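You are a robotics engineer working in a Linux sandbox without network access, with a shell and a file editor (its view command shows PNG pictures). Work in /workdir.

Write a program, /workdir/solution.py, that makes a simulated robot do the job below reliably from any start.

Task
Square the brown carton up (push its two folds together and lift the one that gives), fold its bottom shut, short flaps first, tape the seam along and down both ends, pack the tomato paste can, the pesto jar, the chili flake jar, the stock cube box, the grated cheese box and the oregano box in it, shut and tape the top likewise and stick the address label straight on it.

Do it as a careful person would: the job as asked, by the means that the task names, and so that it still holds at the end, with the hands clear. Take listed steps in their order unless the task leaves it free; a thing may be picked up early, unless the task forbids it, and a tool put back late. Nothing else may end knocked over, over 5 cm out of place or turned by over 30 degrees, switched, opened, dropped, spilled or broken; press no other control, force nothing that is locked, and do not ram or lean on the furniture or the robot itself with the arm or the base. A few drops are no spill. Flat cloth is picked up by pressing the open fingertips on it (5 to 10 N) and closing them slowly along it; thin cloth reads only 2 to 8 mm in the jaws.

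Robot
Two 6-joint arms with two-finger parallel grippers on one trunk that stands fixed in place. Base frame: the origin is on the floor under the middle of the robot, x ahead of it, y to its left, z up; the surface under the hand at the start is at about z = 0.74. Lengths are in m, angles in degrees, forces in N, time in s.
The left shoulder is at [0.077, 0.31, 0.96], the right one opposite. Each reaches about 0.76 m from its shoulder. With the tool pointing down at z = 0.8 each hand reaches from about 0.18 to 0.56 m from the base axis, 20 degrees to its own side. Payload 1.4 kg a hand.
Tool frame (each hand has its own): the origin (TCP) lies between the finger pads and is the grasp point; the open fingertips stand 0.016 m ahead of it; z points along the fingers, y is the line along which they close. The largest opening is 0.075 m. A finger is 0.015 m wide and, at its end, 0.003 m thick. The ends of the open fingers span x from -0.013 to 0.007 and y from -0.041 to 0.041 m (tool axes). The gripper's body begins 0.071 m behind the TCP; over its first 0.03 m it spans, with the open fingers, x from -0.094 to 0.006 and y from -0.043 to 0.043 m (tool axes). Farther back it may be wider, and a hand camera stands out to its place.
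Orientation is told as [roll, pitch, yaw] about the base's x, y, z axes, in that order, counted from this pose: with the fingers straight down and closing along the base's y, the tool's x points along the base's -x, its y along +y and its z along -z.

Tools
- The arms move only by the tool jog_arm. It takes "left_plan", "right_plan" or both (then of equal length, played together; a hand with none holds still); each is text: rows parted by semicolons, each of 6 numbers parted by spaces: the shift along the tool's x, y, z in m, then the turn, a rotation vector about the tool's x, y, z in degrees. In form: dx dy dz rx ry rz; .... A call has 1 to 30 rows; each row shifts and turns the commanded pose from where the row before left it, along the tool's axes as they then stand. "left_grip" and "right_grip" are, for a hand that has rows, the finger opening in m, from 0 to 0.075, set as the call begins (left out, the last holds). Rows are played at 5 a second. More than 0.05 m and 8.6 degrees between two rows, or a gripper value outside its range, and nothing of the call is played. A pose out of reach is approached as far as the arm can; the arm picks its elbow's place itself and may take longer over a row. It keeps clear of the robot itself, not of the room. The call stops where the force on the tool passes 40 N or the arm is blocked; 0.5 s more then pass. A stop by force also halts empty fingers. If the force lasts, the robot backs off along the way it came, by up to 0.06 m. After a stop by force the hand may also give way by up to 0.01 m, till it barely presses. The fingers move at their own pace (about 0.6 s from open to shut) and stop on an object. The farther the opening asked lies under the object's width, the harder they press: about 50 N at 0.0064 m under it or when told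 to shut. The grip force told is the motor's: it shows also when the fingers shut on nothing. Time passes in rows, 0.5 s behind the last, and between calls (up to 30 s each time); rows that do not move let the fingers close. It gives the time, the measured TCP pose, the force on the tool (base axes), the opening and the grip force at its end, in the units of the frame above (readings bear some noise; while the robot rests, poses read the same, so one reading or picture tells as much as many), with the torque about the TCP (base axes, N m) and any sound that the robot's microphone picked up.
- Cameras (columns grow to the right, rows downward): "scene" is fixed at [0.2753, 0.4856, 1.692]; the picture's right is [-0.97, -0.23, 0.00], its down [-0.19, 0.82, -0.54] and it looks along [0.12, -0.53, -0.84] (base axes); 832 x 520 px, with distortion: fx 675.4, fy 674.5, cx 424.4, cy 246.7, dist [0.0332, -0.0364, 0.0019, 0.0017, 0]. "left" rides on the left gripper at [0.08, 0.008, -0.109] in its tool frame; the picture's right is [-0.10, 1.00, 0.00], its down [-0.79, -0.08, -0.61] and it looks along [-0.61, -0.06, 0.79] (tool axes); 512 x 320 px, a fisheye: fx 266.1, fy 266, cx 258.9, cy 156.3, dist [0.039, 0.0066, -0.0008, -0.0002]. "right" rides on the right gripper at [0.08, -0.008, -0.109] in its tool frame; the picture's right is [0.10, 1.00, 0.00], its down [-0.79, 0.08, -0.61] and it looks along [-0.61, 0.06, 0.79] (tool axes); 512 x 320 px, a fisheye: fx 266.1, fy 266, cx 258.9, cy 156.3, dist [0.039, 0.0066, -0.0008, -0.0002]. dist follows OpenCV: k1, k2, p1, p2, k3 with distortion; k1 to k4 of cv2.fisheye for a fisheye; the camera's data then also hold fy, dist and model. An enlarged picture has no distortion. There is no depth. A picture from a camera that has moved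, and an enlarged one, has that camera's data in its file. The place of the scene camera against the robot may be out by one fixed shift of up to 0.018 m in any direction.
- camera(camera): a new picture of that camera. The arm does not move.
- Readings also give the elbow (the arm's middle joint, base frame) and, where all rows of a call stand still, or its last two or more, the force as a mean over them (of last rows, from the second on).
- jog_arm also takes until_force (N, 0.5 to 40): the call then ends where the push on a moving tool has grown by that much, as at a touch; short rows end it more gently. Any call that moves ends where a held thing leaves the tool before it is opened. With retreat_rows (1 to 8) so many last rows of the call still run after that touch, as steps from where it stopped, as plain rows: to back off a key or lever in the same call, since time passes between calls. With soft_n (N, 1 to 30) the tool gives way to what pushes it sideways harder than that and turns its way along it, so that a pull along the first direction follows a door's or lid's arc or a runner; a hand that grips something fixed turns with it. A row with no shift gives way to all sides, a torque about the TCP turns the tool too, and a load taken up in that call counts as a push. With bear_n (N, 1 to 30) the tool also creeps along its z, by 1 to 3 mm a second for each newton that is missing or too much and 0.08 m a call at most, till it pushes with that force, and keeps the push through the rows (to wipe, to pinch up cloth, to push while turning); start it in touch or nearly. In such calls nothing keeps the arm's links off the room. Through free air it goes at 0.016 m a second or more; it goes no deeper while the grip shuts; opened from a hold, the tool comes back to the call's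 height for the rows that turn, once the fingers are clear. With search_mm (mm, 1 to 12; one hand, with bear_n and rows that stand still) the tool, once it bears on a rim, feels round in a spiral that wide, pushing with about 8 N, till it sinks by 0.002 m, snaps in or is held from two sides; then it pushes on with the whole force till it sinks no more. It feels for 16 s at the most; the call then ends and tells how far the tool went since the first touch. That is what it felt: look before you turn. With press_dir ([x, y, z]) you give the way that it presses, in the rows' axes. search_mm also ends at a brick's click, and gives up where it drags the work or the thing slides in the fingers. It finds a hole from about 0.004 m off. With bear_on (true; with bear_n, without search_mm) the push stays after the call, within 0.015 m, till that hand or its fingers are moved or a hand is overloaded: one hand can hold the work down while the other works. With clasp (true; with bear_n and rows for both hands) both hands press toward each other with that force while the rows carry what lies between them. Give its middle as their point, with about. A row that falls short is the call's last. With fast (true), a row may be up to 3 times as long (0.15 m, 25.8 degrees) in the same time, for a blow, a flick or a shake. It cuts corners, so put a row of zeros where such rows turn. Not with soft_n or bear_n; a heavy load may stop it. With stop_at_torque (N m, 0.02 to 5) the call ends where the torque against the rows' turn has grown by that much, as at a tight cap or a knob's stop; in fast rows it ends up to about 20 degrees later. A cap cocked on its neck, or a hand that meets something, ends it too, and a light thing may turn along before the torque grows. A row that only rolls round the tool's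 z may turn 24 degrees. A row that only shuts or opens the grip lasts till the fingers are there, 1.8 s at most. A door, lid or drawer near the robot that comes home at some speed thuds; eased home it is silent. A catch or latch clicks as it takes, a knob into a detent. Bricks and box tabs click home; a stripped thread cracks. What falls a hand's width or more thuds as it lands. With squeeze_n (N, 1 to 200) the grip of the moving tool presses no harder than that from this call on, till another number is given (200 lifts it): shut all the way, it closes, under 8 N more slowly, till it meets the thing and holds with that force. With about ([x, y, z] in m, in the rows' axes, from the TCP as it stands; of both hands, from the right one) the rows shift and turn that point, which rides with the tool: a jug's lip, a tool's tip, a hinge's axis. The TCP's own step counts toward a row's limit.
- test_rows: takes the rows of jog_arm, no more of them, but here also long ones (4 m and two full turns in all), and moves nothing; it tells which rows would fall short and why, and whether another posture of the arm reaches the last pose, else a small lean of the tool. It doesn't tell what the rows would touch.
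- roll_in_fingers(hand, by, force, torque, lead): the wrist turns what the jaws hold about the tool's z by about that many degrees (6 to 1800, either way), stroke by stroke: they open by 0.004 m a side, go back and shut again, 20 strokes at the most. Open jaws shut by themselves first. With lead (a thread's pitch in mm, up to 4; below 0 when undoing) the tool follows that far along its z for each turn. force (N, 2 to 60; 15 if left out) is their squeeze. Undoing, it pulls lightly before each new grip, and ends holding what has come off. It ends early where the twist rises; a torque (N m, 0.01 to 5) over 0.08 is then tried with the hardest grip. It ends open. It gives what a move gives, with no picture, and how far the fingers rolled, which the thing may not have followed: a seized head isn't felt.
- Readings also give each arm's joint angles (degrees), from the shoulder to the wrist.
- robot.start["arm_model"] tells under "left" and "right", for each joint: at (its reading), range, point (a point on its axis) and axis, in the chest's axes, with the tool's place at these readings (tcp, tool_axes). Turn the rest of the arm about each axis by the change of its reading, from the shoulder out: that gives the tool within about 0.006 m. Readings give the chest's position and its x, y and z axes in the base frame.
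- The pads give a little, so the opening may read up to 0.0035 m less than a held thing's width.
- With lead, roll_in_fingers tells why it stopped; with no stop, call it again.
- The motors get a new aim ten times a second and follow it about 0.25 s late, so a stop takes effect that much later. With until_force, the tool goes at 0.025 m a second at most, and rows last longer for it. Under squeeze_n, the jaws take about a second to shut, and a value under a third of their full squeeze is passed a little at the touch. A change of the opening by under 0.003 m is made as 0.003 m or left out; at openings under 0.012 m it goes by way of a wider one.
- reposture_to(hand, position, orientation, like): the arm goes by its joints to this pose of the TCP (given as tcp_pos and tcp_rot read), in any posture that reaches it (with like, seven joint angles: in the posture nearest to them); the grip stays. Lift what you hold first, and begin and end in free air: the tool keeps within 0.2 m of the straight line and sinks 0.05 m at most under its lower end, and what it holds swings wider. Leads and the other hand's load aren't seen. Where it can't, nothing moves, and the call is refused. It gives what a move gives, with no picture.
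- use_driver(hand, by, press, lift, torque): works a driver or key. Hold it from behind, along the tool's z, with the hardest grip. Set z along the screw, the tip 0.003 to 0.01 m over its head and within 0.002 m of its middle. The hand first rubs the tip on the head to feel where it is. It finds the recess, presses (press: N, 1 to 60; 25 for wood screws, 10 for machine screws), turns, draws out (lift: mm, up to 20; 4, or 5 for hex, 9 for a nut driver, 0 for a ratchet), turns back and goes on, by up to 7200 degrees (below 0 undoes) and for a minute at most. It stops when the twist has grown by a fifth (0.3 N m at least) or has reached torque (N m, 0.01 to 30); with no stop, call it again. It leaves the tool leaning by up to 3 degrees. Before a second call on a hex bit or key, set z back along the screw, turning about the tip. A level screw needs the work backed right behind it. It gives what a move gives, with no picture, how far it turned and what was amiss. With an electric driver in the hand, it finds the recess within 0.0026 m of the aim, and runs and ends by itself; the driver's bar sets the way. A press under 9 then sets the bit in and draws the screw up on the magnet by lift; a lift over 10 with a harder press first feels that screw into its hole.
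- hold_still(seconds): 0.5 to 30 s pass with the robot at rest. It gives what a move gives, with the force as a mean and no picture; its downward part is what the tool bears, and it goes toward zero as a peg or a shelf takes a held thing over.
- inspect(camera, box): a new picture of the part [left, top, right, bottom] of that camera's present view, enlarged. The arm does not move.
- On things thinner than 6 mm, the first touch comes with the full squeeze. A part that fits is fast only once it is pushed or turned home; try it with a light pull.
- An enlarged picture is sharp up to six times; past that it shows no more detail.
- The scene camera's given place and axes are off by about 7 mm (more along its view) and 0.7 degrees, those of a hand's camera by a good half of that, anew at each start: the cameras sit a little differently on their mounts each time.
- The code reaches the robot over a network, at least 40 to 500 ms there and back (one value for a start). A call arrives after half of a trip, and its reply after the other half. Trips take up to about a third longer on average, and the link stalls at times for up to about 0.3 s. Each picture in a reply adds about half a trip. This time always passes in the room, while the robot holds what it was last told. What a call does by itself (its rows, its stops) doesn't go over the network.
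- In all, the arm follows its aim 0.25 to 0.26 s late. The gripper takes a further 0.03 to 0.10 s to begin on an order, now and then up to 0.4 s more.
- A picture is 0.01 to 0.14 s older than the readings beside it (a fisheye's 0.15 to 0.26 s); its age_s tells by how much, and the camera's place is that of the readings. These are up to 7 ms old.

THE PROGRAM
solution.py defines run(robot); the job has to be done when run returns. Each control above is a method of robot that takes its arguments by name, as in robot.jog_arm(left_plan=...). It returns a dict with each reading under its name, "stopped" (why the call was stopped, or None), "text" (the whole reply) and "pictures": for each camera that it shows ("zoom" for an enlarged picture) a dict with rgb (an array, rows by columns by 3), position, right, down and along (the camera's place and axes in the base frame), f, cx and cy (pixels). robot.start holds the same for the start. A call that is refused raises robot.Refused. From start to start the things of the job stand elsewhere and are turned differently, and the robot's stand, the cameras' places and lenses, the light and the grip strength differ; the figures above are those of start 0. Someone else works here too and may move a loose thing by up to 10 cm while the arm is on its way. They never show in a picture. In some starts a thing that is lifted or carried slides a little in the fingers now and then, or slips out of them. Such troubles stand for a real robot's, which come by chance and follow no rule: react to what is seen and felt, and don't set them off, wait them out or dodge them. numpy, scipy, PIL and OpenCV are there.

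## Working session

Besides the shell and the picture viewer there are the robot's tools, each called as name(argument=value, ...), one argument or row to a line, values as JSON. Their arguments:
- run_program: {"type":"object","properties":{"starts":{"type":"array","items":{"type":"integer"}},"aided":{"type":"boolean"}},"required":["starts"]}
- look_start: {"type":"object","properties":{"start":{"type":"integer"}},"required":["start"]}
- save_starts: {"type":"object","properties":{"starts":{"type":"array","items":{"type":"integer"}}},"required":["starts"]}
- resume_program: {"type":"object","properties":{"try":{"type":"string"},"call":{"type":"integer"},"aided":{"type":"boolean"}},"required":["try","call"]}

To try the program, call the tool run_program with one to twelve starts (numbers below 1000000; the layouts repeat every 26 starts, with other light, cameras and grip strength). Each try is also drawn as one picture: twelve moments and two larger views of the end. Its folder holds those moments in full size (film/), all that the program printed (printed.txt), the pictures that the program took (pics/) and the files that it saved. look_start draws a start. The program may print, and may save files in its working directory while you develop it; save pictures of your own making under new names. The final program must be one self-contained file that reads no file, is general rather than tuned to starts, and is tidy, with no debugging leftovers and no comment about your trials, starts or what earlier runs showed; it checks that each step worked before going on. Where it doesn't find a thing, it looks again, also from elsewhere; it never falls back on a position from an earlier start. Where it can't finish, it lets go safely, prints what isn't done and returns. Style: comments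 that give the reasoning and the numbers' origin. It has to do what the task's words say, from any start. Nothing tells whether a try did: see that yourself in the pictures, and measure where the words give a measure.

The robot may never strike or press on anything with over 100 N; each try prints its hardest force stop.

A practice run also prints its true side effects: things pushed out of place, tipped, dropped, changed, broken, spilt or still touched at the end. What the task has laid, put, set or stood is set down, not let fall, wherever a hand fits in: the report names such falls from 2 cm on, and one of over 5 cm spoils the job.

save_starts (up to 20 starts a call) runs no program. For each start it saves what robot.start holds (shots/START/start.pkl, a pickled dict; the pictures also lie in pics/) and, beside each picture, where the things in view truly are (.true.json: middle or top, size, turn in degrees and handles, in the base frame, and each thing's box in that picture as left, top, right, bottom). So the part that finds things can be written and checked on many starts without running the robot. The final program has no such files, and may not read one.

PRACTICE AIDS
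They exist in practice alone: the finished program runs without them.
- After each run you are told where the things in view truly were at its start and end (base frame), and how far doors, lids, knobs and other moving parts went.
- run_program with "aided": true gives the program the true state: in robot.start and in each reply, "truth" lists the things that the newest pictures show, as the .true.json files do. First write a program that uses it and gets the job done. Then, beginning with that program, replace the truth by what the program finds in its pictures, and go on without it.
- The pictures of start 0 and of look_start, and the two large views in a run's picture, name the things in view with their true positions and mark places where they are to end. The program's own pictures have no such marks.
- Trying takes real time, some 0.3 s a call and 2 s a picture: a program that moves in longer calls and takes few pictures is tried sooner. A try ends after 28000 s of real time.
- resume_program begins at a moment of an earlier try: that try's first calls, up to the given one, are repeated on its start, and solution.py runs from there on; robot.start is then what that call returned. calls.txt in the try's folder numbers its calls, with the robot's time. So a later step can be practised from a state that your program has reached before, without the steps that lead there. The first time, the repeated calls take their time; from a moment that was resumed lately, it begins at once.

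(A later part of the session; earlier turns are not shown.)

run_program(
  starts=[52,53,54,55,56,57,58,59],
  aided=true,
)

```text
start 52: the program ran to its end; ended at 1487 s after 727 calls; force stops 0; side effects: none; picture: runs/096_start52/film.png
truly, at the start (base frame, m): brown carton middle [0.395, -0.124, 0.742], turned -93.0 degrees; tomato paste can middle [0.365, 0.223, 0.78], turned -102.0 degrees; brown carton inside top [0.35, -0.121, 0.828], turned -93.0 degrees; pesto jar middle [0.462, 0.211, 0.782], turned -97.0 degrees; chili flake jar middle [0.559, 0.2, 0.784], turned -92.0 degrees; stock cube box middle [0.353, 0.123, 0.764], turned -98.0 degrees; grated cheese box middle [0.451, 0.112, 0.778], turned -93.0 degrees; oregano box middle [0.548, 0.101, 0.774], turned -99.0 degrees; address label middle [0.52, -0.493, 0.815], turned -86.0 degrees; brown carton left bottom flap middle [0.307, -0.083, 0.749], turned to 0.0 degrees (shut 90.0, open 0.0); brown carton front bottom flap middle [0.301, -0.118, 0.742], turned to 0.0 degrees (shut 90.0, open 0.0); brown carton left wall middle [0.397, -0.089, 0.749], turned to 2.0 degrees (shut 90.0, open 0.0); brown carton back bottom flap middle [0.291, -0.287, 0.752], turned to 0.0 degrees (shut 90.0, open 0.0); brown carton back wall middle [0.385, -0.293, 0.752], turned to 178.0 degrees (shut 90.0, open 0.0); brown carton left top flap middle [0.487, -0.094, 0.749], turned to 0.0 degrees (shut 90.0, open 0.0); brown carton front top flap middle [0.489, -0.129, 0.742], turned to 0.0 degrees (shut 90.0, open 0.0)
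truly, at the end (base frame, m): brown carton middle [0.575, -0.117, 0.792], turned -85.0 degrees; address label middle [0.445, -0.121, 0.845], turned 6.0 degrees; red tape gun middle [0.378, -0.608, 0.778], turned 91.0 degrees; brown carton right top flap middle [0.495, -0.202, 0.839], turned to 89.9 degrees (shut 90.0, open 0.0); packing board middle [0.378, -0.604, 0.744], turned -90.0 degrees; brown carton right wall middle [0.498, -0.245, 0.792], turned to 90.2 degrees (shut 90.0, open 0.0); label feeder middle [0.546, -0.491, 0.777], turned -86.0 degrees; brown carton back top flap middle [0.445, -0.127, 0.843], turned to 90.1 degrees (shut 90.0, open 0.0); brown carton back wall middle [0.402, -0.13, 0.792], turned to 89.8 degrees (shut 90.0, open 0.0); brown carton front top flap middle [0.532, -0.12, 0.843], turned to 90.1 degrees (shut 90.0, open 0.0); goods board middle [0.456, 0.162, 0.744], turned -97.0 degrees; blue t-shirt middle [0.647, 0.405, 0.784], its own corners (two of the hem, then the upper outer ends) [[0.759, 0.408, 0.743], [0.645, 0.405, 0.741], [0.747, 0.476, 0.741], [0.723, 0.345, 0.741]], the middle of its top edge [0.524, 0.436, 0.743], 12% lying open
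truly, parts that move: brown carton left bottom flap turns from 90 (shut) to 0 (open) degrees: 0 at the start, -0.6 to 146.9 on the way, 89.7 at the end; brown carton front bottom flap turns from 90 (shut) to 0 (open) degrees: 0 at the start, 0 to 90.3 on the way, 90 at the end; brown carton left wall turns from 90 (shut) to 0 (open) degrees: 2 at the start, 2 to 135 on the way, 90.2 at the end; brown carton back bottom flap turns from 90 (shut) to 0 (open) degrees: 0 at the start, 0 to 90.3 on the way, 90 at the end; brown carton back wall turns from 90 (shut) to 0 (open) degrees: 178 at the start, 45 to 178 on the way, 89.8 at the end; brown carton left top flap turns from 90 (shut) to 0 (open) degrees: 0 at the start, 0 to 106.6 on the way, 89.9 at the end; brown carton front top flap turns from 90 (shut) to 0 (open) degrees: 0 at the start, 0 to 90.3 on the way, 90.1 at the end; brown carton back top flap turns from 90 (shut) to 0 (open) degrees: 0 at the start, -0.4 to 90.3 on the way, 90.1 at the end

start 53: the program ran to its end; ended at 454 s after 220 calls; force stops 0; side effects: none; picture: runs/096_start53/film.png
truly, at the start (base frame, m): brown carton middle [0.462, -0.07, 0.742], turned -83.0 degrees; tomato paste can middle [0.405, 0.257, 0.78], turned -90.0 degrees; brown carton inside top [0.417, -0.075, 0.828], turned -83.0 degrees; pesto jar middle [0.503, 0.265, 0.782], turned -85.0 degrees; chili flake jar middle [0.6, 0.273, 0.784], turned -80.0 degrees; stock cube box middle [0.413, 0.157, 0.764], turned -86.0 degrees; grated cheese box middle [0.511, 0.165, 0.778], turned -81.0 degrees; oregano box middle [0.609, 0.173, 0.774], turned -87.0 degrees; address label middle [0.623, -0.432, 0.815], turned -55.0 degrees; brown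 carton front bottom flap middle [0.369, -0.081, 0.742], turned to 0.0 degrees (shut 90.0, open 0.0); brown carton left bottom flap middle [0.368, -0.045, 0.749], turned to 0.0 degrees (shut 90.0, open 0.0); brown carton back bottom flap middle [0.389, -0.25, 0.752], turned to 0.0 degrees (shut 90.0, open 0.0); brown carton left wall middle [0.458, -0.035, 0.749], turned to 2.0 degrees (shut 90.0, open 0.0); brown carton back wall middle [0.482, -0.238, 0.752], turned to 178.0 degrees (shut 90.0, open 0.0); brown carton left top flap middle [0.547, -0.024, 0.749], turned to 0.0 degrees (shut 90.0, open 0.0); brown carton front top flap middle [0.555, -0.059, 0.742], turned to 0.0 degrees (shut 90.0, open 0.0)
truly, at the end (base frame, m): brown carton middle [0.495, -0.061, 0.742], turned -92.0 degrees; tomato paste can middle [0.405, 0.257, 0.78], turned -90.0 degrees; brown carton inside top [0.45, -0.059, 0.828], turned -92.0 degrees; pesto jar middle [0.503, 0.265, 0.782], turned -85.0 degrees; chili flake jar middle [0.6, 0.273, 0.784], turned -80.0 degrees; stock cube box middle [0.413, 0.157, 0.764], turned -86.0 degrees; grated cheese box middle [0.511, 0.165, 0.778], turned -81.0 degrees; oregano box middle [0.609, 0.173, 0.774], turned -87.0 degrees; address label middle [0.623, -0.432, 0.815], turned -55.0 degrees; brown carton right bottom flap middle [0.398, -0.263, 0.745], turned to 0.1 degrees (shut 90.0, open 0.0); brown carton back bottom flap middle [0.396, -0.227, 0.752], turned to 0.0 degrees (shut 90.0, open 0.0); brown carton left bottom flap middle [0.406, -0.023, 0.749], turned to -0.0 degrees (shut 90.0, open 0.0); brown carton left wall middle [0.496, -0.026, 0.749], turned to 2.0 degrees (shut 90.0, open 0.0); brown carton right wall middle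 [0.488, -0.266, 0.745], turned to 2.0 degrees (shut 90.0, open 0.0); brown carton front bottom flap middle [0.401, -0.058, 0.742], turned to 0.4 degrees (shut 90.0, open 0.0); brown carton back wall middle [0.489, -0.231, 0.752], turned to 178.0 degrees (shut 90.0, open 0.0)
truly, parts that move: brown carton front bottom flap turns from 90 (shut) to 0 (open) degrees: 0 at the start, 0 to 0.4 on the way, 0.4 at the end; brown carton left bottom flap turns from 90 (shut) to 0 (open) degrees: 0 at the start, 0 to 0 on the way, -0 at the end; brown carton back bottom flap turns from 90 (shut) to 0 (open) degrees: 0 at the start, 0 to 0 on the way, 0 at the end; brown carton left wall turns from 90 (shut) to 0 (open) degrees: 2 at the start, 2 to 2.1 on the way, 2 at the end; brown carton back wall turns from 90 (shut) to 0 (open) degrees: 178 at the start, 178 to 178 on the way, 178 at the end; brown carton left top flap turns from 90 (shut) to 0 (open) degrees: 0 at the start, 0 to 0 on the way, 0 at the end; brown carton front top flap turns from 90 (shut) to 0 (open) degrees: 0 at the start, 0 to 0.1 on the way, 0 at the end; brown carton right bottom flap turns from 90 (shut) to 0 (open) degrees: -0 at the start, -0 to 0.1 on the way, 0.1 at the end

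start 54: the program ran to its end; ended at 1622 s after 779 calls; force stops 0; side effects: none; picture: runs/096_start54/film.png
truly, at the start (base frame, m): brown carton middle [0.483, -0.138, 0.742], turned -103.0 degrees; tomato paste can middle [0.68, 0.115, 0.78], turned 79.0 degrees; brown carton inside top [0.439, -0.129, 0.828], turned -103.0 degrees; pesto jar middle [0.583, 0.125, 0.782], turned 84.0 degrees; chili flake jar middle [0.485, 0.134, 0.784], turned 89.0 degrees; stock cube box middle [0.69, 0.215, 0.764], turned 83.0 degrees; grated cheese box middle [0.592, 0.224, 0.778], turned 88.0 degrees; oregano box middle [0.495, 0.234, 0.774], turned 82.0 degrees; address label middle [0.614, -0.492, 0.815], turned -85.0 degrees; brown carton front bottom flap middle [0.391, -0.118, 0.742], turned to 0.0 degrees (shut 90.0, open 0.0); brown carton left bottom flap middle [0.403, -0.084, 0.749], turned to 0.0 degrees (shut 90.0, open 0.0); brown carton back bottom flap middle [0.354, -0.284, 0.752], turned to 0.0 degrees (shut 90.0, open 0.0); brown carton right bottom flap middle [0.35, -0.319, 0.745], turned to -0.0 degrees (shut 90.0, open 0.0); brown carton left wall middle [0.491, -0.104, 0.749], turned to 2.0 degrees (shut 90.0, open 0.0); brown carton back wall middle [0.446, -0.304, 0.752], turned to 178.0 degrees (shut 90.0, open 0.0); brown carton right wall middle [0.438, -0.339, 0.745], turned to 2.0 degrees (shut 90.0, open 0.0)
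truly, at the end (base frame, m): brown carton middle [0.608, -0.069, 0.792], turned -73.0 degrees; address label middle [0.483, -0.105, 0.845], turned 17.0 degrees; red tape gun middle [0.445, -0.623, 0.778], turned 95.0 degrees; packing board middle [0.444, -0.626, 0.744], turned -84.0 degrees; brown carton right top flap middle [0.549, -0.168, 0.839], turned to 89.8 degrees (shut 90.0, open 0.0); brown carton back top flap middle [0.483, -0.105, 0.843], turned to 90.1 degrees (shut 90.0, open 0.0); brown carton back wall middle [0.441, -0.117, 0.792], turned to 89.1 degrees (shut 90.0, open 0.0); brown carton right wall middle [0.561, -0.21, 0.792], turned to 90.9 degrees (shut 90.0, open 0.0)
truly, parts that move: brown carton front bottom flap turns from 90 (shut) to 0 (open) degrees: 0 at the start, 0 to 90.3 on the way, 90 at the end; brown carton left bottom flap turns from 90 (shut) to 0 (open) degrees: 0 at the start, -0.3 to 148.1 on the way, 89.7 at the end; brown carton back bottom flap turns from 90 (shut) to 0 (open) degrees: 0 at the start, 0 to 90.3 on the way, 90 at the end; brown carton right bottom flap turns from 90 (shut) to 0 (open) degrees: -0 at the start, -0 to 148.2 on the way, 89.7 at the end; brown carton left wall turns from 90 (shut) to 0 (open) degrees: 2 at the start, 2 to 135.1 on the way, 90.9 at the end; brown carton back wall turns from 90 (shut) to 0 (open) degrees: 178 at the start, 45 to 178 on the way, 89.1 at the end; brown carton right wall turns from 90 (shut) to 0 (open) degrees: 2 at the start, 2 to 135.1 on the way, 90.9 at the end; brown carton right top flap turns from 90 (shut) to 0 (open) degrees: -0 at the start, -0.2 to 108.3 on the way, 89.8 at the end

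start 55: the program ran to its end; ended at 1739 s after 824 calls; force stops 1, the hardest at 47 N; side effects: parcel label is still touched; picture: runs/096_start55/film.png
truly, at the start (base frame, m): brown carton middle [0.511, 0.081, 0.742], turned -99.0 degrees; tomato paste can middle [0.445, 0.433, 0.78], turned -94.0 degrees; brown carton inside top [0.467, 0.088, 0.828], turned -99.0 degrees; pesto jar middle [0.543, 0.435, 0.782], turned -89.0 degrees; chili flake jar middle [0.641, 0.436, 0.784], turned -84.0 degrees; stock cube box middle [0.447, 0.333, 0.764], turned -90.0 degrees; grated cheese box middle [0.545, 0.335, 0.778], turned -85.0 degrees; oregano box middle [0.643, 0.336, 0.774], turned -91.0 degrees; address label middle [0.62, -0.287, 0.815], turned -73.0 degrees; brown carton back bottom flap middle [0.391, -0.072, 0.752], turned to 0.0 degrees (shut 90.0, open 0.0); brown carton front bottom flap middle [0.418, 0.096, 0.742], turned to 0.0 degrees (shut 90.0, open 0.0); brown carton left bottom flap middle [0.427, 0.13, 0.749], turned to 0.0 degrees (shut 90.0, open 0.0); goods board middle [0.544, 0.385, 0.744], turned -89.0 degrees; brown carton back wall middle [0.484, -0.087, 0.752], turned to 178.0 degrees (shut 90.0, open 0.0); brown carton left wall middle [0.516, 0.115, 0.749], turned to 2.0 degrees (shut 90.0, open 0.0); brown carton back top flap middle [0.576, -0.102, 0.752], turned to 0.0 degrees (shut 90.0, open 0.0)
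truly, at the end (base frame, m): brown carton middle [0.626, 0.008, 0.792], turned -65.0 degrees; address label middle [0.543, -0.289, 0.898], turned -53.0 degrees; brown carton left top flap middle [0.514, 0.042, 0.839], turned to 90.0 degrees (shut 90.0, open 0.0); brown carton right top flap middle [0.581, -0.101, 0.839], turned to 90.0 degrees (shut 90.0, open 0.0); brown carton left wall middle [0.496, 0.081, 0.792], turned to 89.9 degrees (shut 90.0, open 0.0); brown carton right wall middle [0.599, -0.14, 0.792], turned to 89.9 degrees (shut 90.0, open 0.0); label feeder middle [0.646, -0.279, 0.777], turned -72.0 degrees; red tape gun middle [0.453, -0.388, 0.778], turned 80.0 degrees; brown carton front top flap middle [0.587, -0.011, 0.843], turned to 90.2 degrees (shut 90.0, open 0.0); brown carton back top flap middle [0.508, -0.048, 0.843], turned to 90.1 degrees (shut 90.0, open 0.0); brown carton back wall middle [0.469, -0.066, 0.792], turned to 90.1 degrees (shut 90.0, open 0.0); packing board middle [0.452, -0.383, 0.744], turned -100.0 degrees; goods board middle [0.544, 0.385, 0.744], turned -89.0 degrees; red napkin middle [0.669, -0.508, 0.758], its own corners [[0.664, -0.593, 0.741], [0.583, -0.475, 0.741], [0.612, -0.463, 0.741], [0.769, -0.475, 0.741]], 29% lying open; carton leaflet middle [0.876, 0.132, 0.873], turned -102.0 degrees
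truly, parts that move: brown carton back bottom flap turns from 90 (shut) to 0 (open) degrees: 0 at the start, -1.5 to 90.3 on the way, 90 at the end; brown carton front bottom flap turns from 90 (shut) to 0 (open) degrees: 0 at the start, -1.9 to 90.3 on the way, 90 at the end; brown carton left bottom flap turns from 90 (shut) to 0 (open) degrees: 0 at the start, -3 to 144 on the way, 89.7 at the end; brown carton back wall turns from 90 (shut) to 0 (open) degrees: 178 at the start, 45 to 178 on the way, 90.1 at the end; brown carton left wall turns from 90 (shut) to 0 (open) degrees: 2 at the start, 2 to 135 on the way, 89.9 at the end; brown carton back top flap turns from 90 (shut) to 0 (open) degrees: 0 at the start, 0 to 90.3 on the way, 90.1 at the end; brown carton right bottom flap turns from 90 (shut) to 0 (open) degrees: -0 at the start, -0.5 to 148.9 on the way, 89.7 at the end; brown carton left top flap turns from 90 (shut) to 0 (open) degrees: 0 at the start, -1.1 to 106.6 on the way, 90 at the end

start 56: the program ran to its end; ended at 1310 s after 611 calls; force stops 0; side effects: parcel chili was dropped, not set down; chili flake jar was let fall 9 cm into its place; picture: runs/096_start56/film.png
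truly, at the start (base frame, m): tomato paste can middle [0.588, 0.262, 0.78], turned 90.0 degrees; brown carton inside top [0.445, 0.06, 0.828], turned -90.0 degrees; pesto jar middle [0.49, 0.254, 0.782], turned 95.0 degrees; chili flake jar middle [0.392, 0.246, 0.784], turned 100.0 degrees; stock cube box middle [0.58, 0.362, 0.764], turned 94.0 degrees; grated cheese box middle [0.482, 0.354, 0.778], turned 99.0 degrees; oregano box middle [0.384, 0.346, 0.774], turned 93.0 degrees; address label middle [0.604, -0.345, 0.815], turned -90.0 degrees; brown carton back bottom flap middle [0.396, -0.11, 0.752], turned to 0.0 degrees (shut 90.0, open 0.0); brown carton front bottom flap middle [0.396, 0.06, 0.742], turned to 0.0 degrees (shut 90.0, open 0.0); brown carton left bottom flap middle [0.4, 0.095, 0.749], turned to 0.0 degrees (shut 90.0, open 0.0); brown carton back wall middle [0.49, -0.11, 0.752], turned to 178.0 degrees (shut 90.0, open 0.0); brown carton left wall middle [0.49, 0.095, 0.749], turned to 2.0 degrees (shut 90.0, open 0.0); brown carton back top flap middle [0.584, -0.11, 0.752], turned to 0.0 degrees (shut 90.0, open 0.0); brown carton front top flap middle [0.584, 0.06, 0.742], turned to 0.0 degrees (shut 90.0, open 0.0); brown carton left top flap middle [0.58, 0.095, 0.749], turned to 0.0 degrees (shut 90.0, open 0.0)
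truly, at the end (base frame, m): brown carton middle [0.459, 0.046, 0.792], turned -90.0 degrees; tomato paste can middle [0.412, 0.119, 0.778], turned 87.0 degrees; brown carton inside top [0.373, 0.046, 0.748], turned -90.0 degrees; pesto jar middle [0.345, 0.093, 0.781], turned -65.0 degrees; chili flake jar middle [0.389, 0.207, 0.77], turned -174.0 degrees; stock cube box middle [0.401, -0.026, 0.762], turned -78.0 degrees; grated cheese box middle [0.343, -0.033, 0.777], turned 82.0 degrees; oregano box middle [0.402, 0.046, 0.769], turned -88.0 degrees; address label middle [0.604, -0.345, 0.815], turned -90.0 degrees; brown carton left top flap middle [0.373, 0.167, 0.883], turned to -0.9 degrees (shut 90.0, open 0.0); brown carton left wall middle [0.373, 0.167, 0.793], turned to 89.1 degrees (shut 90.0, open 0.0); brown carton left bottom flap middle [0.373, 0.123, 0.746], turned to 89.7 degrees (shut 90.0, open 0.0); goods board middle [0.486, 0.304, 0.744], turned 95.0 degrees; brown carton front top flap middle [0.459, 0.046, 0.886], turned to 0.7 degrees (shut 90.0, open 0.0); brown carton back top flap middle [0.287, 0.044, 0.887], turned to 0.5 degrees (shut 90.0, open 0.0); brown carton back wall middle [0.286, 0.044, 0.793], turned to 90.9 degrees (shut 90.0, open 0.0)
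truly, parts that move: brown carton back bottom flap turns from 90 (shut) to 0 (open) degrees: 0 at the start, 0 to 90.3 on the way, 89.7 at the end; brown carton front bottom flap turns from 90 (shut) to 0 (open) degrees: 0 at the start, 0 to 90.3 on the way, 90 at the end; brown carton left bottom flap turns from 90 (shut) to 0 (open) degrees: 0 at the start, -1.2 to 145.4 on the way, 89.7 at the end; brown carton back wall turns from 90 (shut) to 0 (open) degrees: 178 at the start, 45 to 178 on the way, 90.9 at the end; brown carton left wall turns from 90 (shut) to 0 (open) degrees: 2 at the start, 2 to 135 on the way, 89.1 at the end; brown carton back top flap turns from 90 (shut) to 0 (open) degrees: 0 at the start, 0 to 0.9 on the way, 0.5 at the end; brown carton front top flap turns from 90 (shut) to 0 (open) degrees: 0 at the start, -0.1 to 1.2 on the way, 0.7 at the end; brown carton left top flap turns from 90 (shut) to 0 (open) degrees: 0 at the start, -1.8 to 0 on the way, -0.9 at the end

start 57: the program ran to its end; ended at 1257 s after 606 calls; force stops 0; side effects: none; picture: runs/096_start57/film.png
truly, at the start (base frame, m): brown carton middle [0.4, -0.092, 0.742], turned -62.0 degrees; tomato paste can middle [0.358, 0.211, 0.78], turned -83.0 degrees; brown carton inside top [0.361, -0.114, 0.828], turned -62.0 degrees; pesto jar middle [0.454, 0.231, 0.782], turned -78.0 degrees; chili flake jar middle [0.55, 0.251, 0.784], turned -73.0 degrees; stock cube box middle [0.378, 0.113, 0.764], turned -79.0 degrees; grated cheese box middle [0.474, 0.133, 0.778], turned -74.0 degrees; oregano box middle [0.57, 0.153, 0.774], turned -80.0 degrees; address label middle [0.512, -0.505, 0.815], turned -97.0 degrees; brown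 carton left bottom flap middle [0.304, -0.104, 0.749], turned to 0.0 degrees (shut 90.0, open 0.0); brown carton front bottom flap middle [0.317, -0.137, 0.742], turned to 0.0 degrees (shut 90.0, open 0.0); brown carton left wall middle [0.383, -0.061, 0.749], turned to 2.0 degrees (shut 90.0, open 0.0); brown carton back bottom flap middle [0.398, -0.286, 0.752], turned to 0.0 degrees (shut 90.0, open 0.0); brown carton left top flap middle [0.462, -0.018, 0.749], turned to 0.0 degrees (shut 90.0, open 0.0); brown carton front top flap middle [0.482, -0.047, 0.742], turned to 0.0 degrees (shut 90.0, open 0.0); brown carton back wall middle [0.481, -0.242, 0.752], turned to 178.0 degrees (shut 90.0, open 0.0)
truly, at the end (base frame, m): brown carton middle [0.409, -0.08, 0.792], turned -97.0 degrees; tomato paste can middle [0.49, 0.338, 0.767], turned 23.0 degrees; brown carton inside top [0.322, -0.07, 0.748], turned -97.0 degrees; pesto jar middle [0.454, 0.231, 0.782], turned -78.0 degrees; chili flake jar middle [0.55, 0.251, 0.784], turned -73.0 degrees; stock cube box middle [0.339, -0.152, 0.763], turned -91.0 degrees; grated cheese box middle [0.289, -0.148, 0.777], turned -97.0 degrees; oregano box middle [0.57, 0.153, 0.774], turned -80.0 degrees; address label middle [0.512, -0.505, 0.815], turned -97.0 degrees; brown carton right top flap middle [0.309, -0.194, 0.883], turned to -0.3 degrees (shut 90.0, open 0.0); brown carton back top flap middle [0.237, -0.066, 0.887], turned to 0.7 degrees (shut 90.0, open 0.0); brown carton front top flap middle [0.409, -0.08, 0.886], turned to 0.8 degrees (shut 90.0, open 0.0); brown carton right wall middle [0.308, -0.194, 0.793], turned to 88.2 degrees (shut 90.0, open 0.0); brown carton left top flap middle [0.336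, 0.047, 0.883], turned to 0.8 degrees (shut 90.0, open 0.0); goods board middle [0.464, 0.182, 0.744], turned -78.0 degrees; brown carton right bottom flap middle [0.312, -0.151, 0.746], turned to 89.8 degrees (shut 90.0, open 0.0)
truly, parts that move: brown carton left bottom flap turns from 90 (shut) to 0 (open) degrees: 0 at the start, -0.9 to 148.5 on the way, 89.8 at the end; brown carton front bottom flap turns from 90 (shut) to 0 (open) degrees: 0 at the start, -1.5 to 90.3 on the way, 90.1 at the end; brown carton left wall turns from 90 (shut) to 0 (open) degrees: 2 at the start, 2 to 135 on the way, 88.2 at the end; brown carton back bottom flap turns from 90 (shut) to 0 (open) degrees: 0 at the start, -1.4 to 90.3 on the way, 89.7 at the end; brown carton left top flap turns from 90 (shut) to 0 (open) degrees: 0 at the start, 0 to 0.9 on the way, 0.8 at the end; brown carton front top flap turns from 90 (shut) to 0 (open) degrees: 0 at the start, 0 to 0.9 on the way, 0.8 at the end; brown carton back wall turns from 90 (shut) to 0 (open) degrees: 178 at the start, 45 to 178 on the way, 91.8 at the end; brown carton right bottom flap turns from 90 (shut) to 0 (open) degrees: -0 at the start, -0 to 145 on the way, 89.8 at the end

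start 58: the program ran to its end; ended at 1812 s after 735 calls; force stops 1, the hardest at 40 N; side effects: parcel label is still touched; picture: runs/096_start58/film.png
truly, at the start (base frame, m): brown carton middle [0.431, 0.081, 0.742], turned -86.0 degrees; tomato paste can middle [0.504, 0.274, 0.78], turned 80.0 degrees; brown carton inside top [0.387, 0.078, 0.828], turned -86.0 degrees; pesto jar middle [0.406, 0.282, 0.782], turned 85.0 degrees; chili flake jar middle [0.308, 0.289, 0.784], turned 90.0 degrees; stock cube box middle [0.512, 0.373, 0.764], turned 84.0 degrees; grated cheese box middle [0.414, 0.381, 0.778], turned 89.0 degrees; oregano box middle [0.316, 0.389, 0.774], turned 83.0 degrees; address label middle [0.564, -0.337, 0.815], turned -95.0 degrees; brown carton front bottom flap middle [0.338, 0.074, 0.742], turned to 0.0 degrees (shut 90.0, open 0.0); brown carton left bottom flap middle [0.339, 0.11, 0.749], turned to 0.0 degrees (shut 90.0, open 0.0); brown carton back bottom flap middle [0.349, -0.095, 0.752], turned to 0.0 degrees (shut 90.0, open 0.0); goods board middle [0.41, 0.331, 0.744], turned 85.0 degrees; brown carton right bottom flap middle [0.355, -0.13, 0.745], turned to -0.0 degrees (shut 90.0, open 0.0); brown carton left wall middle [0.429, 0.116, 0.749], turned to 2.0 degrees (shut 90.0, open 0.0); brown carton back wall middle [0.443, -0.089, 0.752], turned to 178.0 degrees (shut 90.0, open 0.0)
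truly, at the end (base frame, m): brown carton middle [0.624, -0.035, 0.792], turned -73.0 degrees; address label middle [0.452, -0.328, 0.927], turned -51.0 degrees; brown carton left top flap middle [0.518, 0.014, 0.839], turned to 89.9 degrees (shut 90.0, open 0.0); brown carton right top flap middle [0.565, -0.136, 0.839], turned to 89.9 degrees (shut 90.0, open 0.0); label feeder middle [0.594, -0.34, 0.777], turned -96.0 degrees; brown carton left wall middle [0.505, 0.056, 0.792], turned to 89.9 degrees (shut 90.0, open 0.0); brown carton right wall middle [0.578, -0.177, 0.792], turned to 89.9 degrees (shut 90.0, open 0.0); brown carton back top flap middle [0.5, -0.074, 0.843], turned to 90.2 degrees (shut 90.0, open 0.0); red tape gun middle [0.391, -0.489, 0.778], turned 75.0 degrees; brown carton back wall middle [0.458, -0.087, 0.792], turned to 90.1 degrees (shut 90.0, open 0.0); brown carton front top flap middle [0.583, -0.047, 0.843], turned to 90.2 degrees (shut 90.0, open 0.0); packing board middle [0.39, -0.485, 0.744], turned -104.0 degrees; goods board middle [0.41, 0.331, 0.744], turned 85.0 degrees; red napkin middle [0.619, -0.559, 0.758], its own corners [[0.614, -0.644, 0.741], [0.532, -0.525, 0.741], [0.562, -0.513, 0.741], [0.718, -0.526, 0.741]], 29% lying open
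truly, parts that move: brown carton front bottom flap turns from 90 (shut) to 0 (open) degrees: 0 at the start, 0 to 90.3 on the way, 90 at the end; brown carton left bottom flap turns from 90 (shut) to 0 (open) degrees: 0 at the start, -0.2 to 146.6 on the way, 89.7 at the end; brown carton back bottom flap turns from 90 (shut) to 0 (open) degrees: 0 at the start, 0 to 90.3 on the way, 90 at the end; brown carton right bottom flap turns from 90 (shut) to 0 (open) degrees: -0 at the start, -1.4 to 148.2 on the way, 89.7 at the end; brown carton left wall turns from 90 (shut) to 0 (open) degrees: 2 at the start, 2 to 135 on the way, 89.9 at the end; brown carton back wall turns from 90 (shut) to 0 (open) degrees: 178 at the start, 45 to 178 on the way, 90.1 at the end; brown carton left top flap turns from 90 (shut) to 0 (open) degrees: 0 at the start, -1 to 106.6 on the way, 89.9 at the end; brown carton front top flap turns from 90 (shut) to 0 (open) degrees: 0 at the start, 0 to 90.3 on the way, 90.2 at the end

start 59: the program ran to its end; ended at 1592 s after 649 calls; force stops 0; side effects: parcel oregano is still touched; picture: runs/096_start59/film.png
truly, at the start (base frame, m): brown carton middle [0.451, -0.115, 0.742], turned -85.0 degrees; tomato paste can middle [0.545, 0.136, 0.78], turned 83.0 degrees; brown carton inside top [0.407, -0.119, 0.828], turned -85.0 degrees; pesto jar middle [0.447, 0.14, 0.782], turned 88.0 degrees; chili flake jar middle [0.349, 0.143, 0.784], turned 93.0 degrees; stock cube box middle [0.548, 0.236, 0.764], turned 87.0 degrees; grated cheese box middle [0.45, 0.24, 0.778], turned 92.0 degrees; oregano box middle [0.352, 0.243, 0.774], turned 86.0 degrees; address label middle [0.608, -0.493, 0.815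], turned -89.0 degrees; brown carton left bottom flap middle [0.358, -0.088, 0.749], turned to 0.0 degrees (shut 90.0, open 0.0); brown carton front bottom flap middle [0.357, -0.123, 0.742], turned to 0.0 degrees (shut 90.0, open 0.0); brown carton back bottom flap middle [0.373, -0.293, 0.752], turned to 0.0 degrees (shut 90.0, open 0.0); brown carton left wall middle [0.448, -0.08, 0.749], turned to 2.0 degrees (shut 90.0, open 0.0); brown carton back wall middle [0.467, -0.284, 0.752], turned to 178.0 degrees (shut 90.0, open 0.0); brown carton left top flap middle [0.537, -0.072, 0.749], turned to 0.0 degrees (shut 90.0, open 0.0); brown carton front top flap middle [0.544, -0.106, 0.742], turned to 0.0 degrees (shut 90.0, open 0.0)
truly, at the end (base frame, m): brown carton middle [0.405, -0.042, 0.792], turned -90.0 degrees; tomato paste can middle [0.361, 0.035, 0.778], turned -134.0 degrees; brown carton inside top [0.318, -0.042, 0.748], turned -90.0 degrees; pesto jar middle [0.294, 0.01, 0.78], turned 6.0 degrees; chili flake jar middle [0.349, 0.143, 0.784], turned 93.0 degrees; stock cube box middle [0.352, -0.119, 0.762], turned 97.0 degrees; grated cheese box middle [0.298, -0.118, 0.776], turned 85.0 degrees; oregano box middle [0.348, -0.043, 0.863], turned -94.0 degrees; address label middle [0.608, -0.493, 0.815], turned -89.0 degrees; brown carton front top flap middle [0.405, -0.042, 0.886], turned to 0.7 degrees (shut 90.0, open 0.0); brown carton right top flap middle [0.319, -0.164, 0.883], turned to -1.0 degrees (shut 90.0, open 0.0); brown carton back top flap middle [0.232, -0.041, 0.887], turned to 0.7 degrees (shut 90.0, open 0.0); brown carton left top flap middle [0.318, 0.081, 0.883], turned to -0.2 degrees (shut 90.0, open 0.0); brown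 carton front bottom flap middle [0.362, -0.042, 0.742], turned to 90.0 degrees (shut 90.0, open 0.0); brown carton back wall middle [0.231, -0.041, 0.793], turned to 89.4 degrees (shut 90.0, open 0.0); brown carton right wall middle [0.318, -0.163, 0.793], turned to 90.6 degrees (shut 90.0, open 0.0)
truly, parts that move: brown carton left bottom flap turns from 90 (shut) to 0 (open) degrees: 0 at the start, -0.8 to 148.7 on the way, 89.7 at the end; brown carton front bottom flap turns from 90 (shut) to 0 (open) degrees: 0 at the start, 0 to 90.3 on the way, 90 at the end; brown carton back bottom flap turns from 90 (shut) to 0 (open) degrees: 0 at the start, 0 to 90.3 on the way, 89.8 at the end; brown carton left wall turns from 90 (shut) to 0 (open) degrees: 2 at the start, 2 to 135.1 on the way, 90.6 at the end; brown carton back wall turns from 90 (shut) to 0 (open) degrees: 178 at the start, 45 to 178 on the way, 89.4 at the end; brown carton left top flap turns from 90 (shut) to 0 (open) degrees: 0 at the start, -0.6 to 0 on the way, -0.2 at the end; brown carton front top flap turns from 90 (shut) to 0 (open) degrees: 0 at the start, 0 to 0.8 on the way, 0.7 at the end; brown carton back top flap turns from 90 (shut) to 0 (open) degrees: 0 at the start, 0 to 0.8 on the way, 0.7 at the end
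```

```bash
cd /workdir && ./an.py
```

```text
#52 L0 END t1482 skew 0
   s5 189 LOOK91 113,112 k1 466,-130,31 sh91 1,87,0,88/1,0,0,-4 | TRUE k1 462,-132,31 sh91 0,88,0,88/1,0,0,-4 t0 
   s9 369 LOOK81 54 k3 329,-74,-0 sh88 T/-1,-1,1,2 | TRUE k3 325,-76,0 sh90 T/1,-1,1,1 t0 x2
   s14 489 LOOK78 50 k3 329,-71,-1 sh88 T/-2,-4,1,5 | TRUE k3 325,-76,0 sh90 T/1,-4,1,1 t0 x2
#53 L1 stopped s1 t100 
   s1 @79 neither fold gives x4
   s1 191 LOOK96 107,108 k0 491,-137,-3 sh2 6,-2,0,-1/2,-0,-0,-0 | TRUE k0 495,-138,-3 sh2 0,-0,0,0/2,-0,-0,-0 t0 
   s1 @207 neither fold gives 
   s1 @220 GAVE UP open carton 
#54 L2 END t1618 skew 0
   s2 107 LOOK72 56,-92 k1 426,-56,1 sh92 2,2,0,5/1,1,0,-4 | TRUE k1 425,-60,-0 sh93 1,0,0,1/1,0,0,-0 t0 
   s3 127 LOOK73 77,22 k1 425,-51,-0 sh92 3,88,-0,90/1,2,0,-5 | TRUE k1 425,-56,-1 sh92 1,90,0,90/1,0,0,-0 t0 
   s6 @161 no free way for right hand to  
   s9 @349 stock cube box is no longer where it was 
   s11 @416 tomato paste can is no longer where it was 
   s12 488 LOOK89 56 k3 369,-40,-6 sh91 T/-1,0,2,1 | TRUE k3 369,-44,-6 sh91 T/0,0,1,-0 t0 
   s13 514 LOOK92 61 k3 369,-39,-6 sh91 T/-1,0,1,0 | TRUE k3 369,-44,-6 sh91 T/0,0,1,-0 t0 
   ... 1 more; last: s14 540 LOOK87 54 k3 369,-38,-6 sh91 T/-1,-0,1,-0 | TRUE k3 369,-44,-6 sh91 T/0,-0,1,-0 t0
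#55 L3 stopped s18 t1565 
   s1 @88 arms find no way to do it 
   s2 @143 no free way for left hand to  x2
   s16 @577 no free way for left hand to  
   s18 @726 stopped in row 1 (right hand): force on tool passed its limit at 47 N (readings  
   s18 @746 label is not to be seen x4
   s18 @812 GAVE UP stick label on 
#56 L4 stopped s14 t1149 
   s1 76 LOOK93 108,94 k0 514,-26,10 sh2 0,-0,3,3/1,-1,-1,0 | TRUE k0 513,-30,10 sh2 0,0,0,-0/1,-1,-1,0 t0 
   s8 @272 no free way for left hand to  
   s8 283 LOOK28 -77,-48 k2 468,-100,21 sh89 T/1,-0,-1,2 | TRUE k2 513,-82,21 sh89 T/1,0,1,0 t0 x3
   s8 @289 carton does not stand in any way that was foreseen 
   s11 @411 stopped in row 7 (left hand): held thing left tool; commanded pose is now measur 
   s11 425 LOOK80 46 k3 376,49,-0 sh89 T/-1,-3,1,1 | TRUE k3 373,45,-0 sh89 T/1,-1,0,1 t0 x2
   s11 @427 tomato paste can has left fingers 
   ... 6 more; last: s14 @608 GAVE UP pack chili flake jar
#57 L5 stopped s11 t1030 
   s6 @220 no free way for right hand to  
   s6 234 LOOK56 13,10 k1 480,-110,33 sh87 T/-2,2,0,-0 | TRUE k1 477,-115,33 sh88 53,90,53,89/-2,2,0,-0 t0 
   s6 @261 no free way for right hand to  
   s8 420 LOOK51 4,-18 k3 322,-70,-6 sh88 T/13,3,2,0 | TRUE k3 322,-73,-6 sh88 T/1,1,1,-0 t0 
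   s9 446 LOOK57 10 k3 317,-74,-7 sh90 T/3,0,1,1 | TRUE k3 322,-73,-7 sh88 T/1,0,1,-0 t0 
   s10 474 LOOK55 7 k3 320,-73,-7 sh88 T/10,-2,5,3 | TRUE k3 322,-73,-7 sh88 T/1,-2,1,-0 t0 x3
   s11 503 LOOK60 12 k3 317,-73,-7 sh88 T/12,-2,2,2 | TRUE k3 322,-73,-7 sh88 T/1,-2,1,-0 t0 x3
   ... 11 more; last: s11 @592 GAVE UP pack tomato paste can
#58 L6 stopped s18 t1590 
   s9 330 LOOK79 46 k3 330,60,-1 sh89 T/0,-1,1,1 | TRUE k3 325,57,-0 sh90 T/1,-0,1,2 t0 x2
   s10 356 LOOK82 47 k3 329,61,-1 sh90 T/0,0,1,1 | TRUE k3 325,57,-0 sh90 T/1,-0,1,2 t0 x2
   s13 423 LOOK83 48 k3 329,60,-1 sh90 T/0,-0,1,1 | TRUE k3 325,57,-0 sh90 T/1,-0,1,1 t0 x2
   s14 449 LOOK85 50 k3 330,60,-1 sh90 T/0,-0,1,1 | TRUE k3 325,57,-0 sh90 T/1,-0,1,1 t0 x2
   s16 534 LOOK71 84,-62 k3 449,-68,21 sh90 T/52,87,52,89 | TRUE k3 448,-73,22 sh90 T/52,88,52,88 t0 
   s18 @634 stopped in row 1 (right hand): force on tool passed its limit at 40 N (readings  
   s18 @654 label is not to be seen x4
   ... 1 more; last: s18 @723 GAVE UP stick label on
#59 L7 stopped s13 t1024 
   s9 333 LOOK59 16 k3 316,-40,2 sh90 T/-1,-2,1,0 | TRUE k3 318,-41,0 sh91 T/1,-2,1,-1 t0 
   s13 @444 left hand out of reach, approached as far as arm can 
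   s13 457 LOOK58 14 k3 323,-42,-6 sh88 T/-2,-3,3,3 | TRUE k3 318,-41,0 sh91 T/1,-3,1,-1 t0 
   s13 @493 left hand out of reach, approached as far as arm can x4
   s13 @644 GAVE UP pack oregano box 
```

```bash
cd /workdir && sed -n 1,170p src/square.py; sed -n '2,16p' runs/096_start53/out.txt | cut -c1-170
```

```text
# Tilts and leans to choose from.  The back of a shut finger stands upright at a tilt of 20 degrees.
STANCES = {LEFT: list(itertools.product((20, 14), range(0, 41, 10))), RIGHT: list(itertools.product((12,), range(0, 41, 10)))}


def shovel(carton, hand, tilt, lean):
    """Tool axes with the fingers tilted towards the carton's middle, and leaning away from the robot for reach."""
    return rot(Z, carton.place[2]) @ rot(Y, -lean) @ rot(X, -SIDE[hand] * tilt) @ DOWN


def fold_key(carton, hand, stance, height=0.0, out=0.0, force=0.0):
    """A fingertip against one of the two outer folds; the right one rises with the shear.

    The left hand pushes with the back of its shut fingers.  The right one is open and takes its fold
    between the fingers, to push with the outer one and later to press on top with the inner one.
    """
    tilt, lean = stance
    u, a = carton.along, math.radians(carton.shear)
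    diagonal = (LENGTH + WIDTH * math.cos(a)) * u - WIDTH * math.sin(a) * Z
    point = carton.middle * (1, 1, 0) + SIDE[hand] * (diagonal @ u / 2 + out) * u + (TABLE + height) * Z
    corner = np.interp(lean, (0, 10), (0.001, 0.006))
    if hand == LEFT:
        # Once the wall is steep the fingertip climbs it a little: pushed along the table, it would dig in.
        climb = np.interp(carton.shear, (25, 70), (0, 0.009))
        return key_at(point + climb * (Z - u / math.tan(a)), shovel(carton, hand, tilt + max(carton.shear - 50, 0) / 2, lean),
                      vec(corner, -0.003, 0.016), -force * u)
    return key_at(point + WIDTH * (math.sin(a) - math.sin(math.radians(FLAT))) * Z, shovel(carton, hand, tilt, lean),
                  vec(corner, -OPEN / 2, 0.016), force * (unit(diagonal) if carton.shear > 10 else u))


def crease_key(carton, stance, angle, force=NO_FORCE, lift=0.0):
    """The right hand's inner fingertip on the upper wall, 0.075 from its edge, with the walls sheared to that angle."""
    a, u = math.radians(angle), carton.along
    foot = carton.middle * (1, 1, 0) + (OPEN - HALF[0] + WIDTH / 2 * math.cos(math.radians(carton.shear))) * u
    return key_at(foot - WIDTH * math.cos(a) * u + (TABLE + 2 * BOARD + WIDTH * math.sin(a) + lift) * Z,
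                  shovel(carton, RIGHT, np.clip(10 - 0.4 * (angle - 90), 0, 10), stance[1]),
                  vec(np.interp(stance[1], (0, 10), (0.001, 0.006)), OPEN / 2 + 0.0015, 0.016), force)


def ease_of(job, hand, keys, gap):
    """Merit of going through these keys, for the joints and for the things around."""
    arm = job.arms[hand]
    merit = min(arm.margin(key) for key in keys) / 8
    return merit if merit < 0 else min(merit, *(clearance(arm.balls(key.T, gap), job.others()) / 0.008 for key in keys))


def open_carton(job, flat, goal):
    """Push the folds together and lift the right one, which gives; the carton ends square, at the goal."""
    bot = job.bot

    def state(angle):
        share = np.clip((angle - 30) / 55, 0, 1)
        drift = WIDTH / 2 * (math.cos(math.radians(flat.shear)) - math.cos(math.radians(min(angle, 30)))) * flat.along
        return Carton((1 - share) * (flat.place + drift) + share * goal, 0, angle)

    square, stance, gaps_of = Carton(goal, 0, 90.0), {}, {LEFT: 0.0, RIGHT: OPEN}
    yield min(job.footing(square), *(job.room(Carton(goal + 0.06 * square.along * (a > 90), 0, a)) for a in (90, 135)))
    for hand in HANDS:
        def merit(option):
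            keys = [fold_key(flat, hand, option, h, 0.012) for h in (0.002, 0.05)]
            keys += [fold_key(state(a), hand, option, 0.003, 0, f) for a, f in ((7, 19), (30, 7), (60, 5), (88, 5))]
            keys += [crease_key(square, option, a, -6 * Z, 0.004) for a in (90, 115, 140) if hand == RIGHT]
            return min(ease_of(job, hand, keys, gaps_of[hand]), 1.0) - option[1] / 400 + option[0] / 200 - 0.06

        stance[hand] = max(STANCES[hand], key=merit)
        yield merit(stance[hand])
    yield
    floor, felt = {h: 0.0 for h in HANDS}, {h: 0.0 for h in HANDS}

    def keys(carton, heights, out=0.0, force=0.0):
        return {h: fold_key(carton, h, stance[h], floor[h] + height, felt[h] + out, force) for h, height in zip(HANDS, heights)}

    def go(*moments, **options):
        bot.move({h: [m[h] for m in moments] for h in HANDS}, **options)

    def tip(hand):
        return apply(job.arms[hand].tool(), job.arms[hand].goal.at)

    def span():
        return np.linalg.norm(tip(LEFT) - tip(RIGHT))

    job.travel({h: key.T for h, key in keys(flat, (0.05, 0.05), 0.012).items()}, gaps_of, rest=2)
    seen = fit_carton([bot.picture(hand) for hand in HANDS], flat, 0.01, 0.01)[2]
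    trace('note', job, 'close look', seen.place - flat.place, stance)  #D
    if np.linalg.norm(seen.middle - flat.middle) > 0.007 or abs(seen.place[2] - flat.place[2]) > 3:
        raise Trouble('the flat carton has been moved')
    go(keys(flat, (0.008, 0.008), 0.012))
    go(keys(flat, (-0.005, -0.005), 0.012), step=0.004)
    floor.update({h: np.clip(tip(h)[2] - TABLE, -0.003, 0.002) for h in HANDS})
    trace('note', job, 'floor', [tip(h)[2] for h in HANDS])  #D
    # The right fold stands 7 to 14 mm over the table; a fingertip higher than 9 mm slips over it.
    for height, most in ((0.0055, 15), (0.004, 19), (0.007, 22)):
        heights = 0.0005, height
        # Force without contact would swing the soft wrists up and over the folds, so touch them first.
        go(keys(flat, heights, 0.012), keys(flat, heights, -0.01), step=0.004)
        for hand, key in keys(flat, heights).items():
            felt[hand] += SIDE[hand] * job.arms[hand].miss(key) @ flat.along
        go(*[keys(flat, heights, -0.008 * (1 - force / 8), force) for force in (2, 4, 6, 8)])
        before = span()
        trace('note', job, 'felt', felt, before)  #D
        if abs(before - LENGTH - WIDTH) > 0.016:
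            raise Trouble('a fingertip has missed its fold')
        go(*[keys(state(angle), heights, 0, force) for angle, force in
             ((7.4, 8), (7.4, most), (10, most), (14, most - 3), (19, 10), (25, 8), (30, 7))], step=0.005)
        trace('note', job, 'gave', before - span())  #D
        # At 30 degrees the folds are 13.5 mm nearer each other.
        if before - span() > 0.007:
            break
        go(keys(flat, heights, 0, 7), keys(flat, heights), keys(flat, heights, 0.012), step=0.01)
    else:
        raise Trouble('neither fold gives')
    go(*[keys(state(angle), heights, 0, 5) for angle in (40, 50, 60, 70, 80, 88)], step=0.015)
    job.carton = square = square.at(goal + (felt[LEFT] - felt[RIGHT]) / 2 * square.along)
    bot.move({RIGHT: [crease_key(square, stance[RIGHT], 90, 3 * square.along, 0.006),
                      crease_key(square, stance[RIGHT], 90, 3 * square.along - 8 * Z)]}, step=0.005)
    left = job.arms[LEFT].goal
    bot.move({LEFT: [eased(left), eased(left, 0.008 * square.along + 0.02 * Z), eased(left, 0.015 * square.along + 0.09 * Z)]})
    job.park(LEFT)
    overbend(job, square, stance[RIGHT], 9)


def overbend(job, carton, stance, seconds):
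    """Shear the lying carton on to its creases' stop at 135 degrees and hold it there.

    Friction under the fingertip draws the upper wall along, so nothing has to hold the carton back.
    The creases take a set with time: after nine seconds they spring back to square.
    """
    u = carton.along
    job.bot.move({RIGHT: [crease_key(carton, stance, a, (3 * u - 8 * Z) * max(0, (130 - a) / 40) - 4 * Z * min(1, (a - 90) / 40))
                          for a in range(95, 141, 5)]})
    job.bot.wait(seconds)
    job.bot.move({RIGHT: [crease_key(carton, stance, a, NO_FORCE, 0.004) for a in range(135, 89, -5)]})
    job.bot.move({RIGHT: [eased(crease_key(carton, (0, stance[1] + 10), 90), 0.035 * Z - 0.015 * u)]})


def too_near(place):
    """By how much a lying carton is too near the robot for a hand to take its flaps and tip it."""
    return max(0.0, 0.497 + 0.0022 * place[2] - place[0])


def opening(job, flat):
    """Open the carton where it lies, and draw it meanwhile to where there is room to crease it."""
    for hand, gap in ((LEFT, 0.0), (RIGHT, OPEN)):
        yield max(ease_of(job, hand, [fold_key(flat, hand, stance, 0.002, 0.012)], gap) for stance in STANCES[hand])
    goals = sorted((flat.place + (x, y, phi) for x in (-0.025, 0, 0.025) for y in (-0.04, 0, 0.04) for phi in (0, -6)),
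                   key=lambda goal: np.linalg.norm((goal - flat.place) * (1, 1, 0.002)) + 3 * too_near(goal))
    merit, goal, step = best_of(((goal, open_carton(job, flat, goal)) for goal in goals), 8)
    yield merit and min(merit, 0.35 if too_near(goal) else 2)
    yield
    job.expect(step, Carton(goal, 0, 88.0), Carton(flat.place))


def drag(job, flat, goal):
    """Slide the flat carton under two fingertips; their rubber holds better than the table does."""
    ways = [flat.at(flat.place + share * (goal.place - flat.place)) for share in np.linspace(0, 1, 6)]
    yield min(job.room(way) for way in ways[1:]) + 0.5
    keys = {}
    for hand, arm in job.arms.items():
        points = [way.middle + SIDE[hand] * 0.1 * way.along for way in ways]
        pull = 2.5 * unit(points[-1] - points[0] + 1e-6 * X)
        touches = [Touch(point, -Z, pull - 6 * Z, [TABLE_TOP], rot(Z, way.place[2] - flat.place[2])) for point, way in zip(points, ways)]
        keys[hand], merit = fingertip_keys(arm, touches, job.others() + TRUNK + [box(flat.middle, (0.3, 0.01, 0.7), flat.place[2])],
                                           (1.0,), slant=(-20, 45), firm=Z)
        yield merit
    yield
    job.travel({h: eased(keys[h][0], 0.03 * Z).T for h in HANDS}, {h: 0.0 for h in HANDS})
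    job.bot.move({h: [eased(keys[h][0], -0.003 * Z), Key(keys[h][0].T, -6 * Z, keys[h][0].at)] for h in HANDS}, step=0.008)
    job.bot.steer({h: keys[h][1:] + [Key(keys[h][-1].T, -6 * Z, keys[h][-1].at, Z)] for h in HANDS}, 0.6, step=0.008)
    job.bot.move({h: [eased(keys[h][-1]), eased(keys[h][-1], 0.04 * Z)] for h in HANDS})
51 opening (0.471,-0.154,6.63) 0.35
51 slide (0.49,-0.138,0) 0.91
63 LOOK97 110,112 k0 487,-141,-3 sh2 3,-1,0,-0/1,-0,-0,-1 
63 opening (0.487,-0.141,-2.76) 0.854
66 close look (-0.00301,0.00229,-0.125) {(14,40) (12,20)}
68 floor (0.742,0.74)
70 felt {-0.00232 -0.000111} 0.406
71 gave -9.22e-05
74 felt {-0.00307 0.000409} 0.406
75 gave -3.75e-05
78 felt {-0.00388 0.00103} 0.407
79 gave -0.000497
Backing off: neither fold gives
92 LOOK93 -58,113 k0 484,-141,-3 sh2 3,-1,1,0/-0,-1,-1,0 
92 opening (0.484,-0.141,-2.64) 0.91
```

```bash
cd /workdir && for d in runs/096_* runs/094_*; do echo "$(basename $d | cut -c5-) $(grep -a -E ' (floor|gave|close look) |felt .* 0\.[34]' $d/out.txt | head -8 | sed -E 's/^[0-9]+ //; s/close look \([^)]*\)//; s/felt \{([^}]*)\} /f /; s/(-?[0-9]\.[0-9]{3})[0-9]*/\1/g; s/-?[0-9.]+e-0./0/g' | tr '\n' ' ')"; done
```

```text
start52  {(14,10) (12,40)} floor (0.74,0.741) f 0.404 gave 0.074  {(14,20) (12,40)} floor (0.74,0.741) f 0.404 gave 0.010 
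start53  {(14,40) (12,20)} floor (0.742,0.74) f 0.406 gave 0 f 0.406 gave 0 f 0.407 gave -0.000 
start54  {(20,20) (12,30)} floor (0.74,0.742) f 0.4 gave 0.000 f 0.4 gave 0.011 
start55  {(20,30) (12,40)} floor (0.743,0.741) f 0.404 gave 0.010 
start56  {(14,40) (12,30)} floor (0.741,0.74) f 0.406 gave 0.000 f 0.406 gave 0.011 
start57  {(14,10) (12,10)} floor (0.742,0.741) f 0.405 gave 0.000 f 0.405 gave 0.000 f 0.406 gave 0.012 
start58  {(14,40) (12,40)} floor (0.741,0.742) f 0.404 gave -0.000 f 0.404 gave 0 f 0.404 gave 0.010 
start59  {(20,0) (12,30)} floor (0.741,0.741) f 0.405 gave 0.001 f 0.406 gave 0.011 
start12  {(20,0) (12,40)} floor (0.742,0.741) f 0.404 gave 0.000 f 0.403 gave 0.011 
start7  {(20,10) (12,40)} floor (0.742,0.741) f 0.403 gave 0.012 
```

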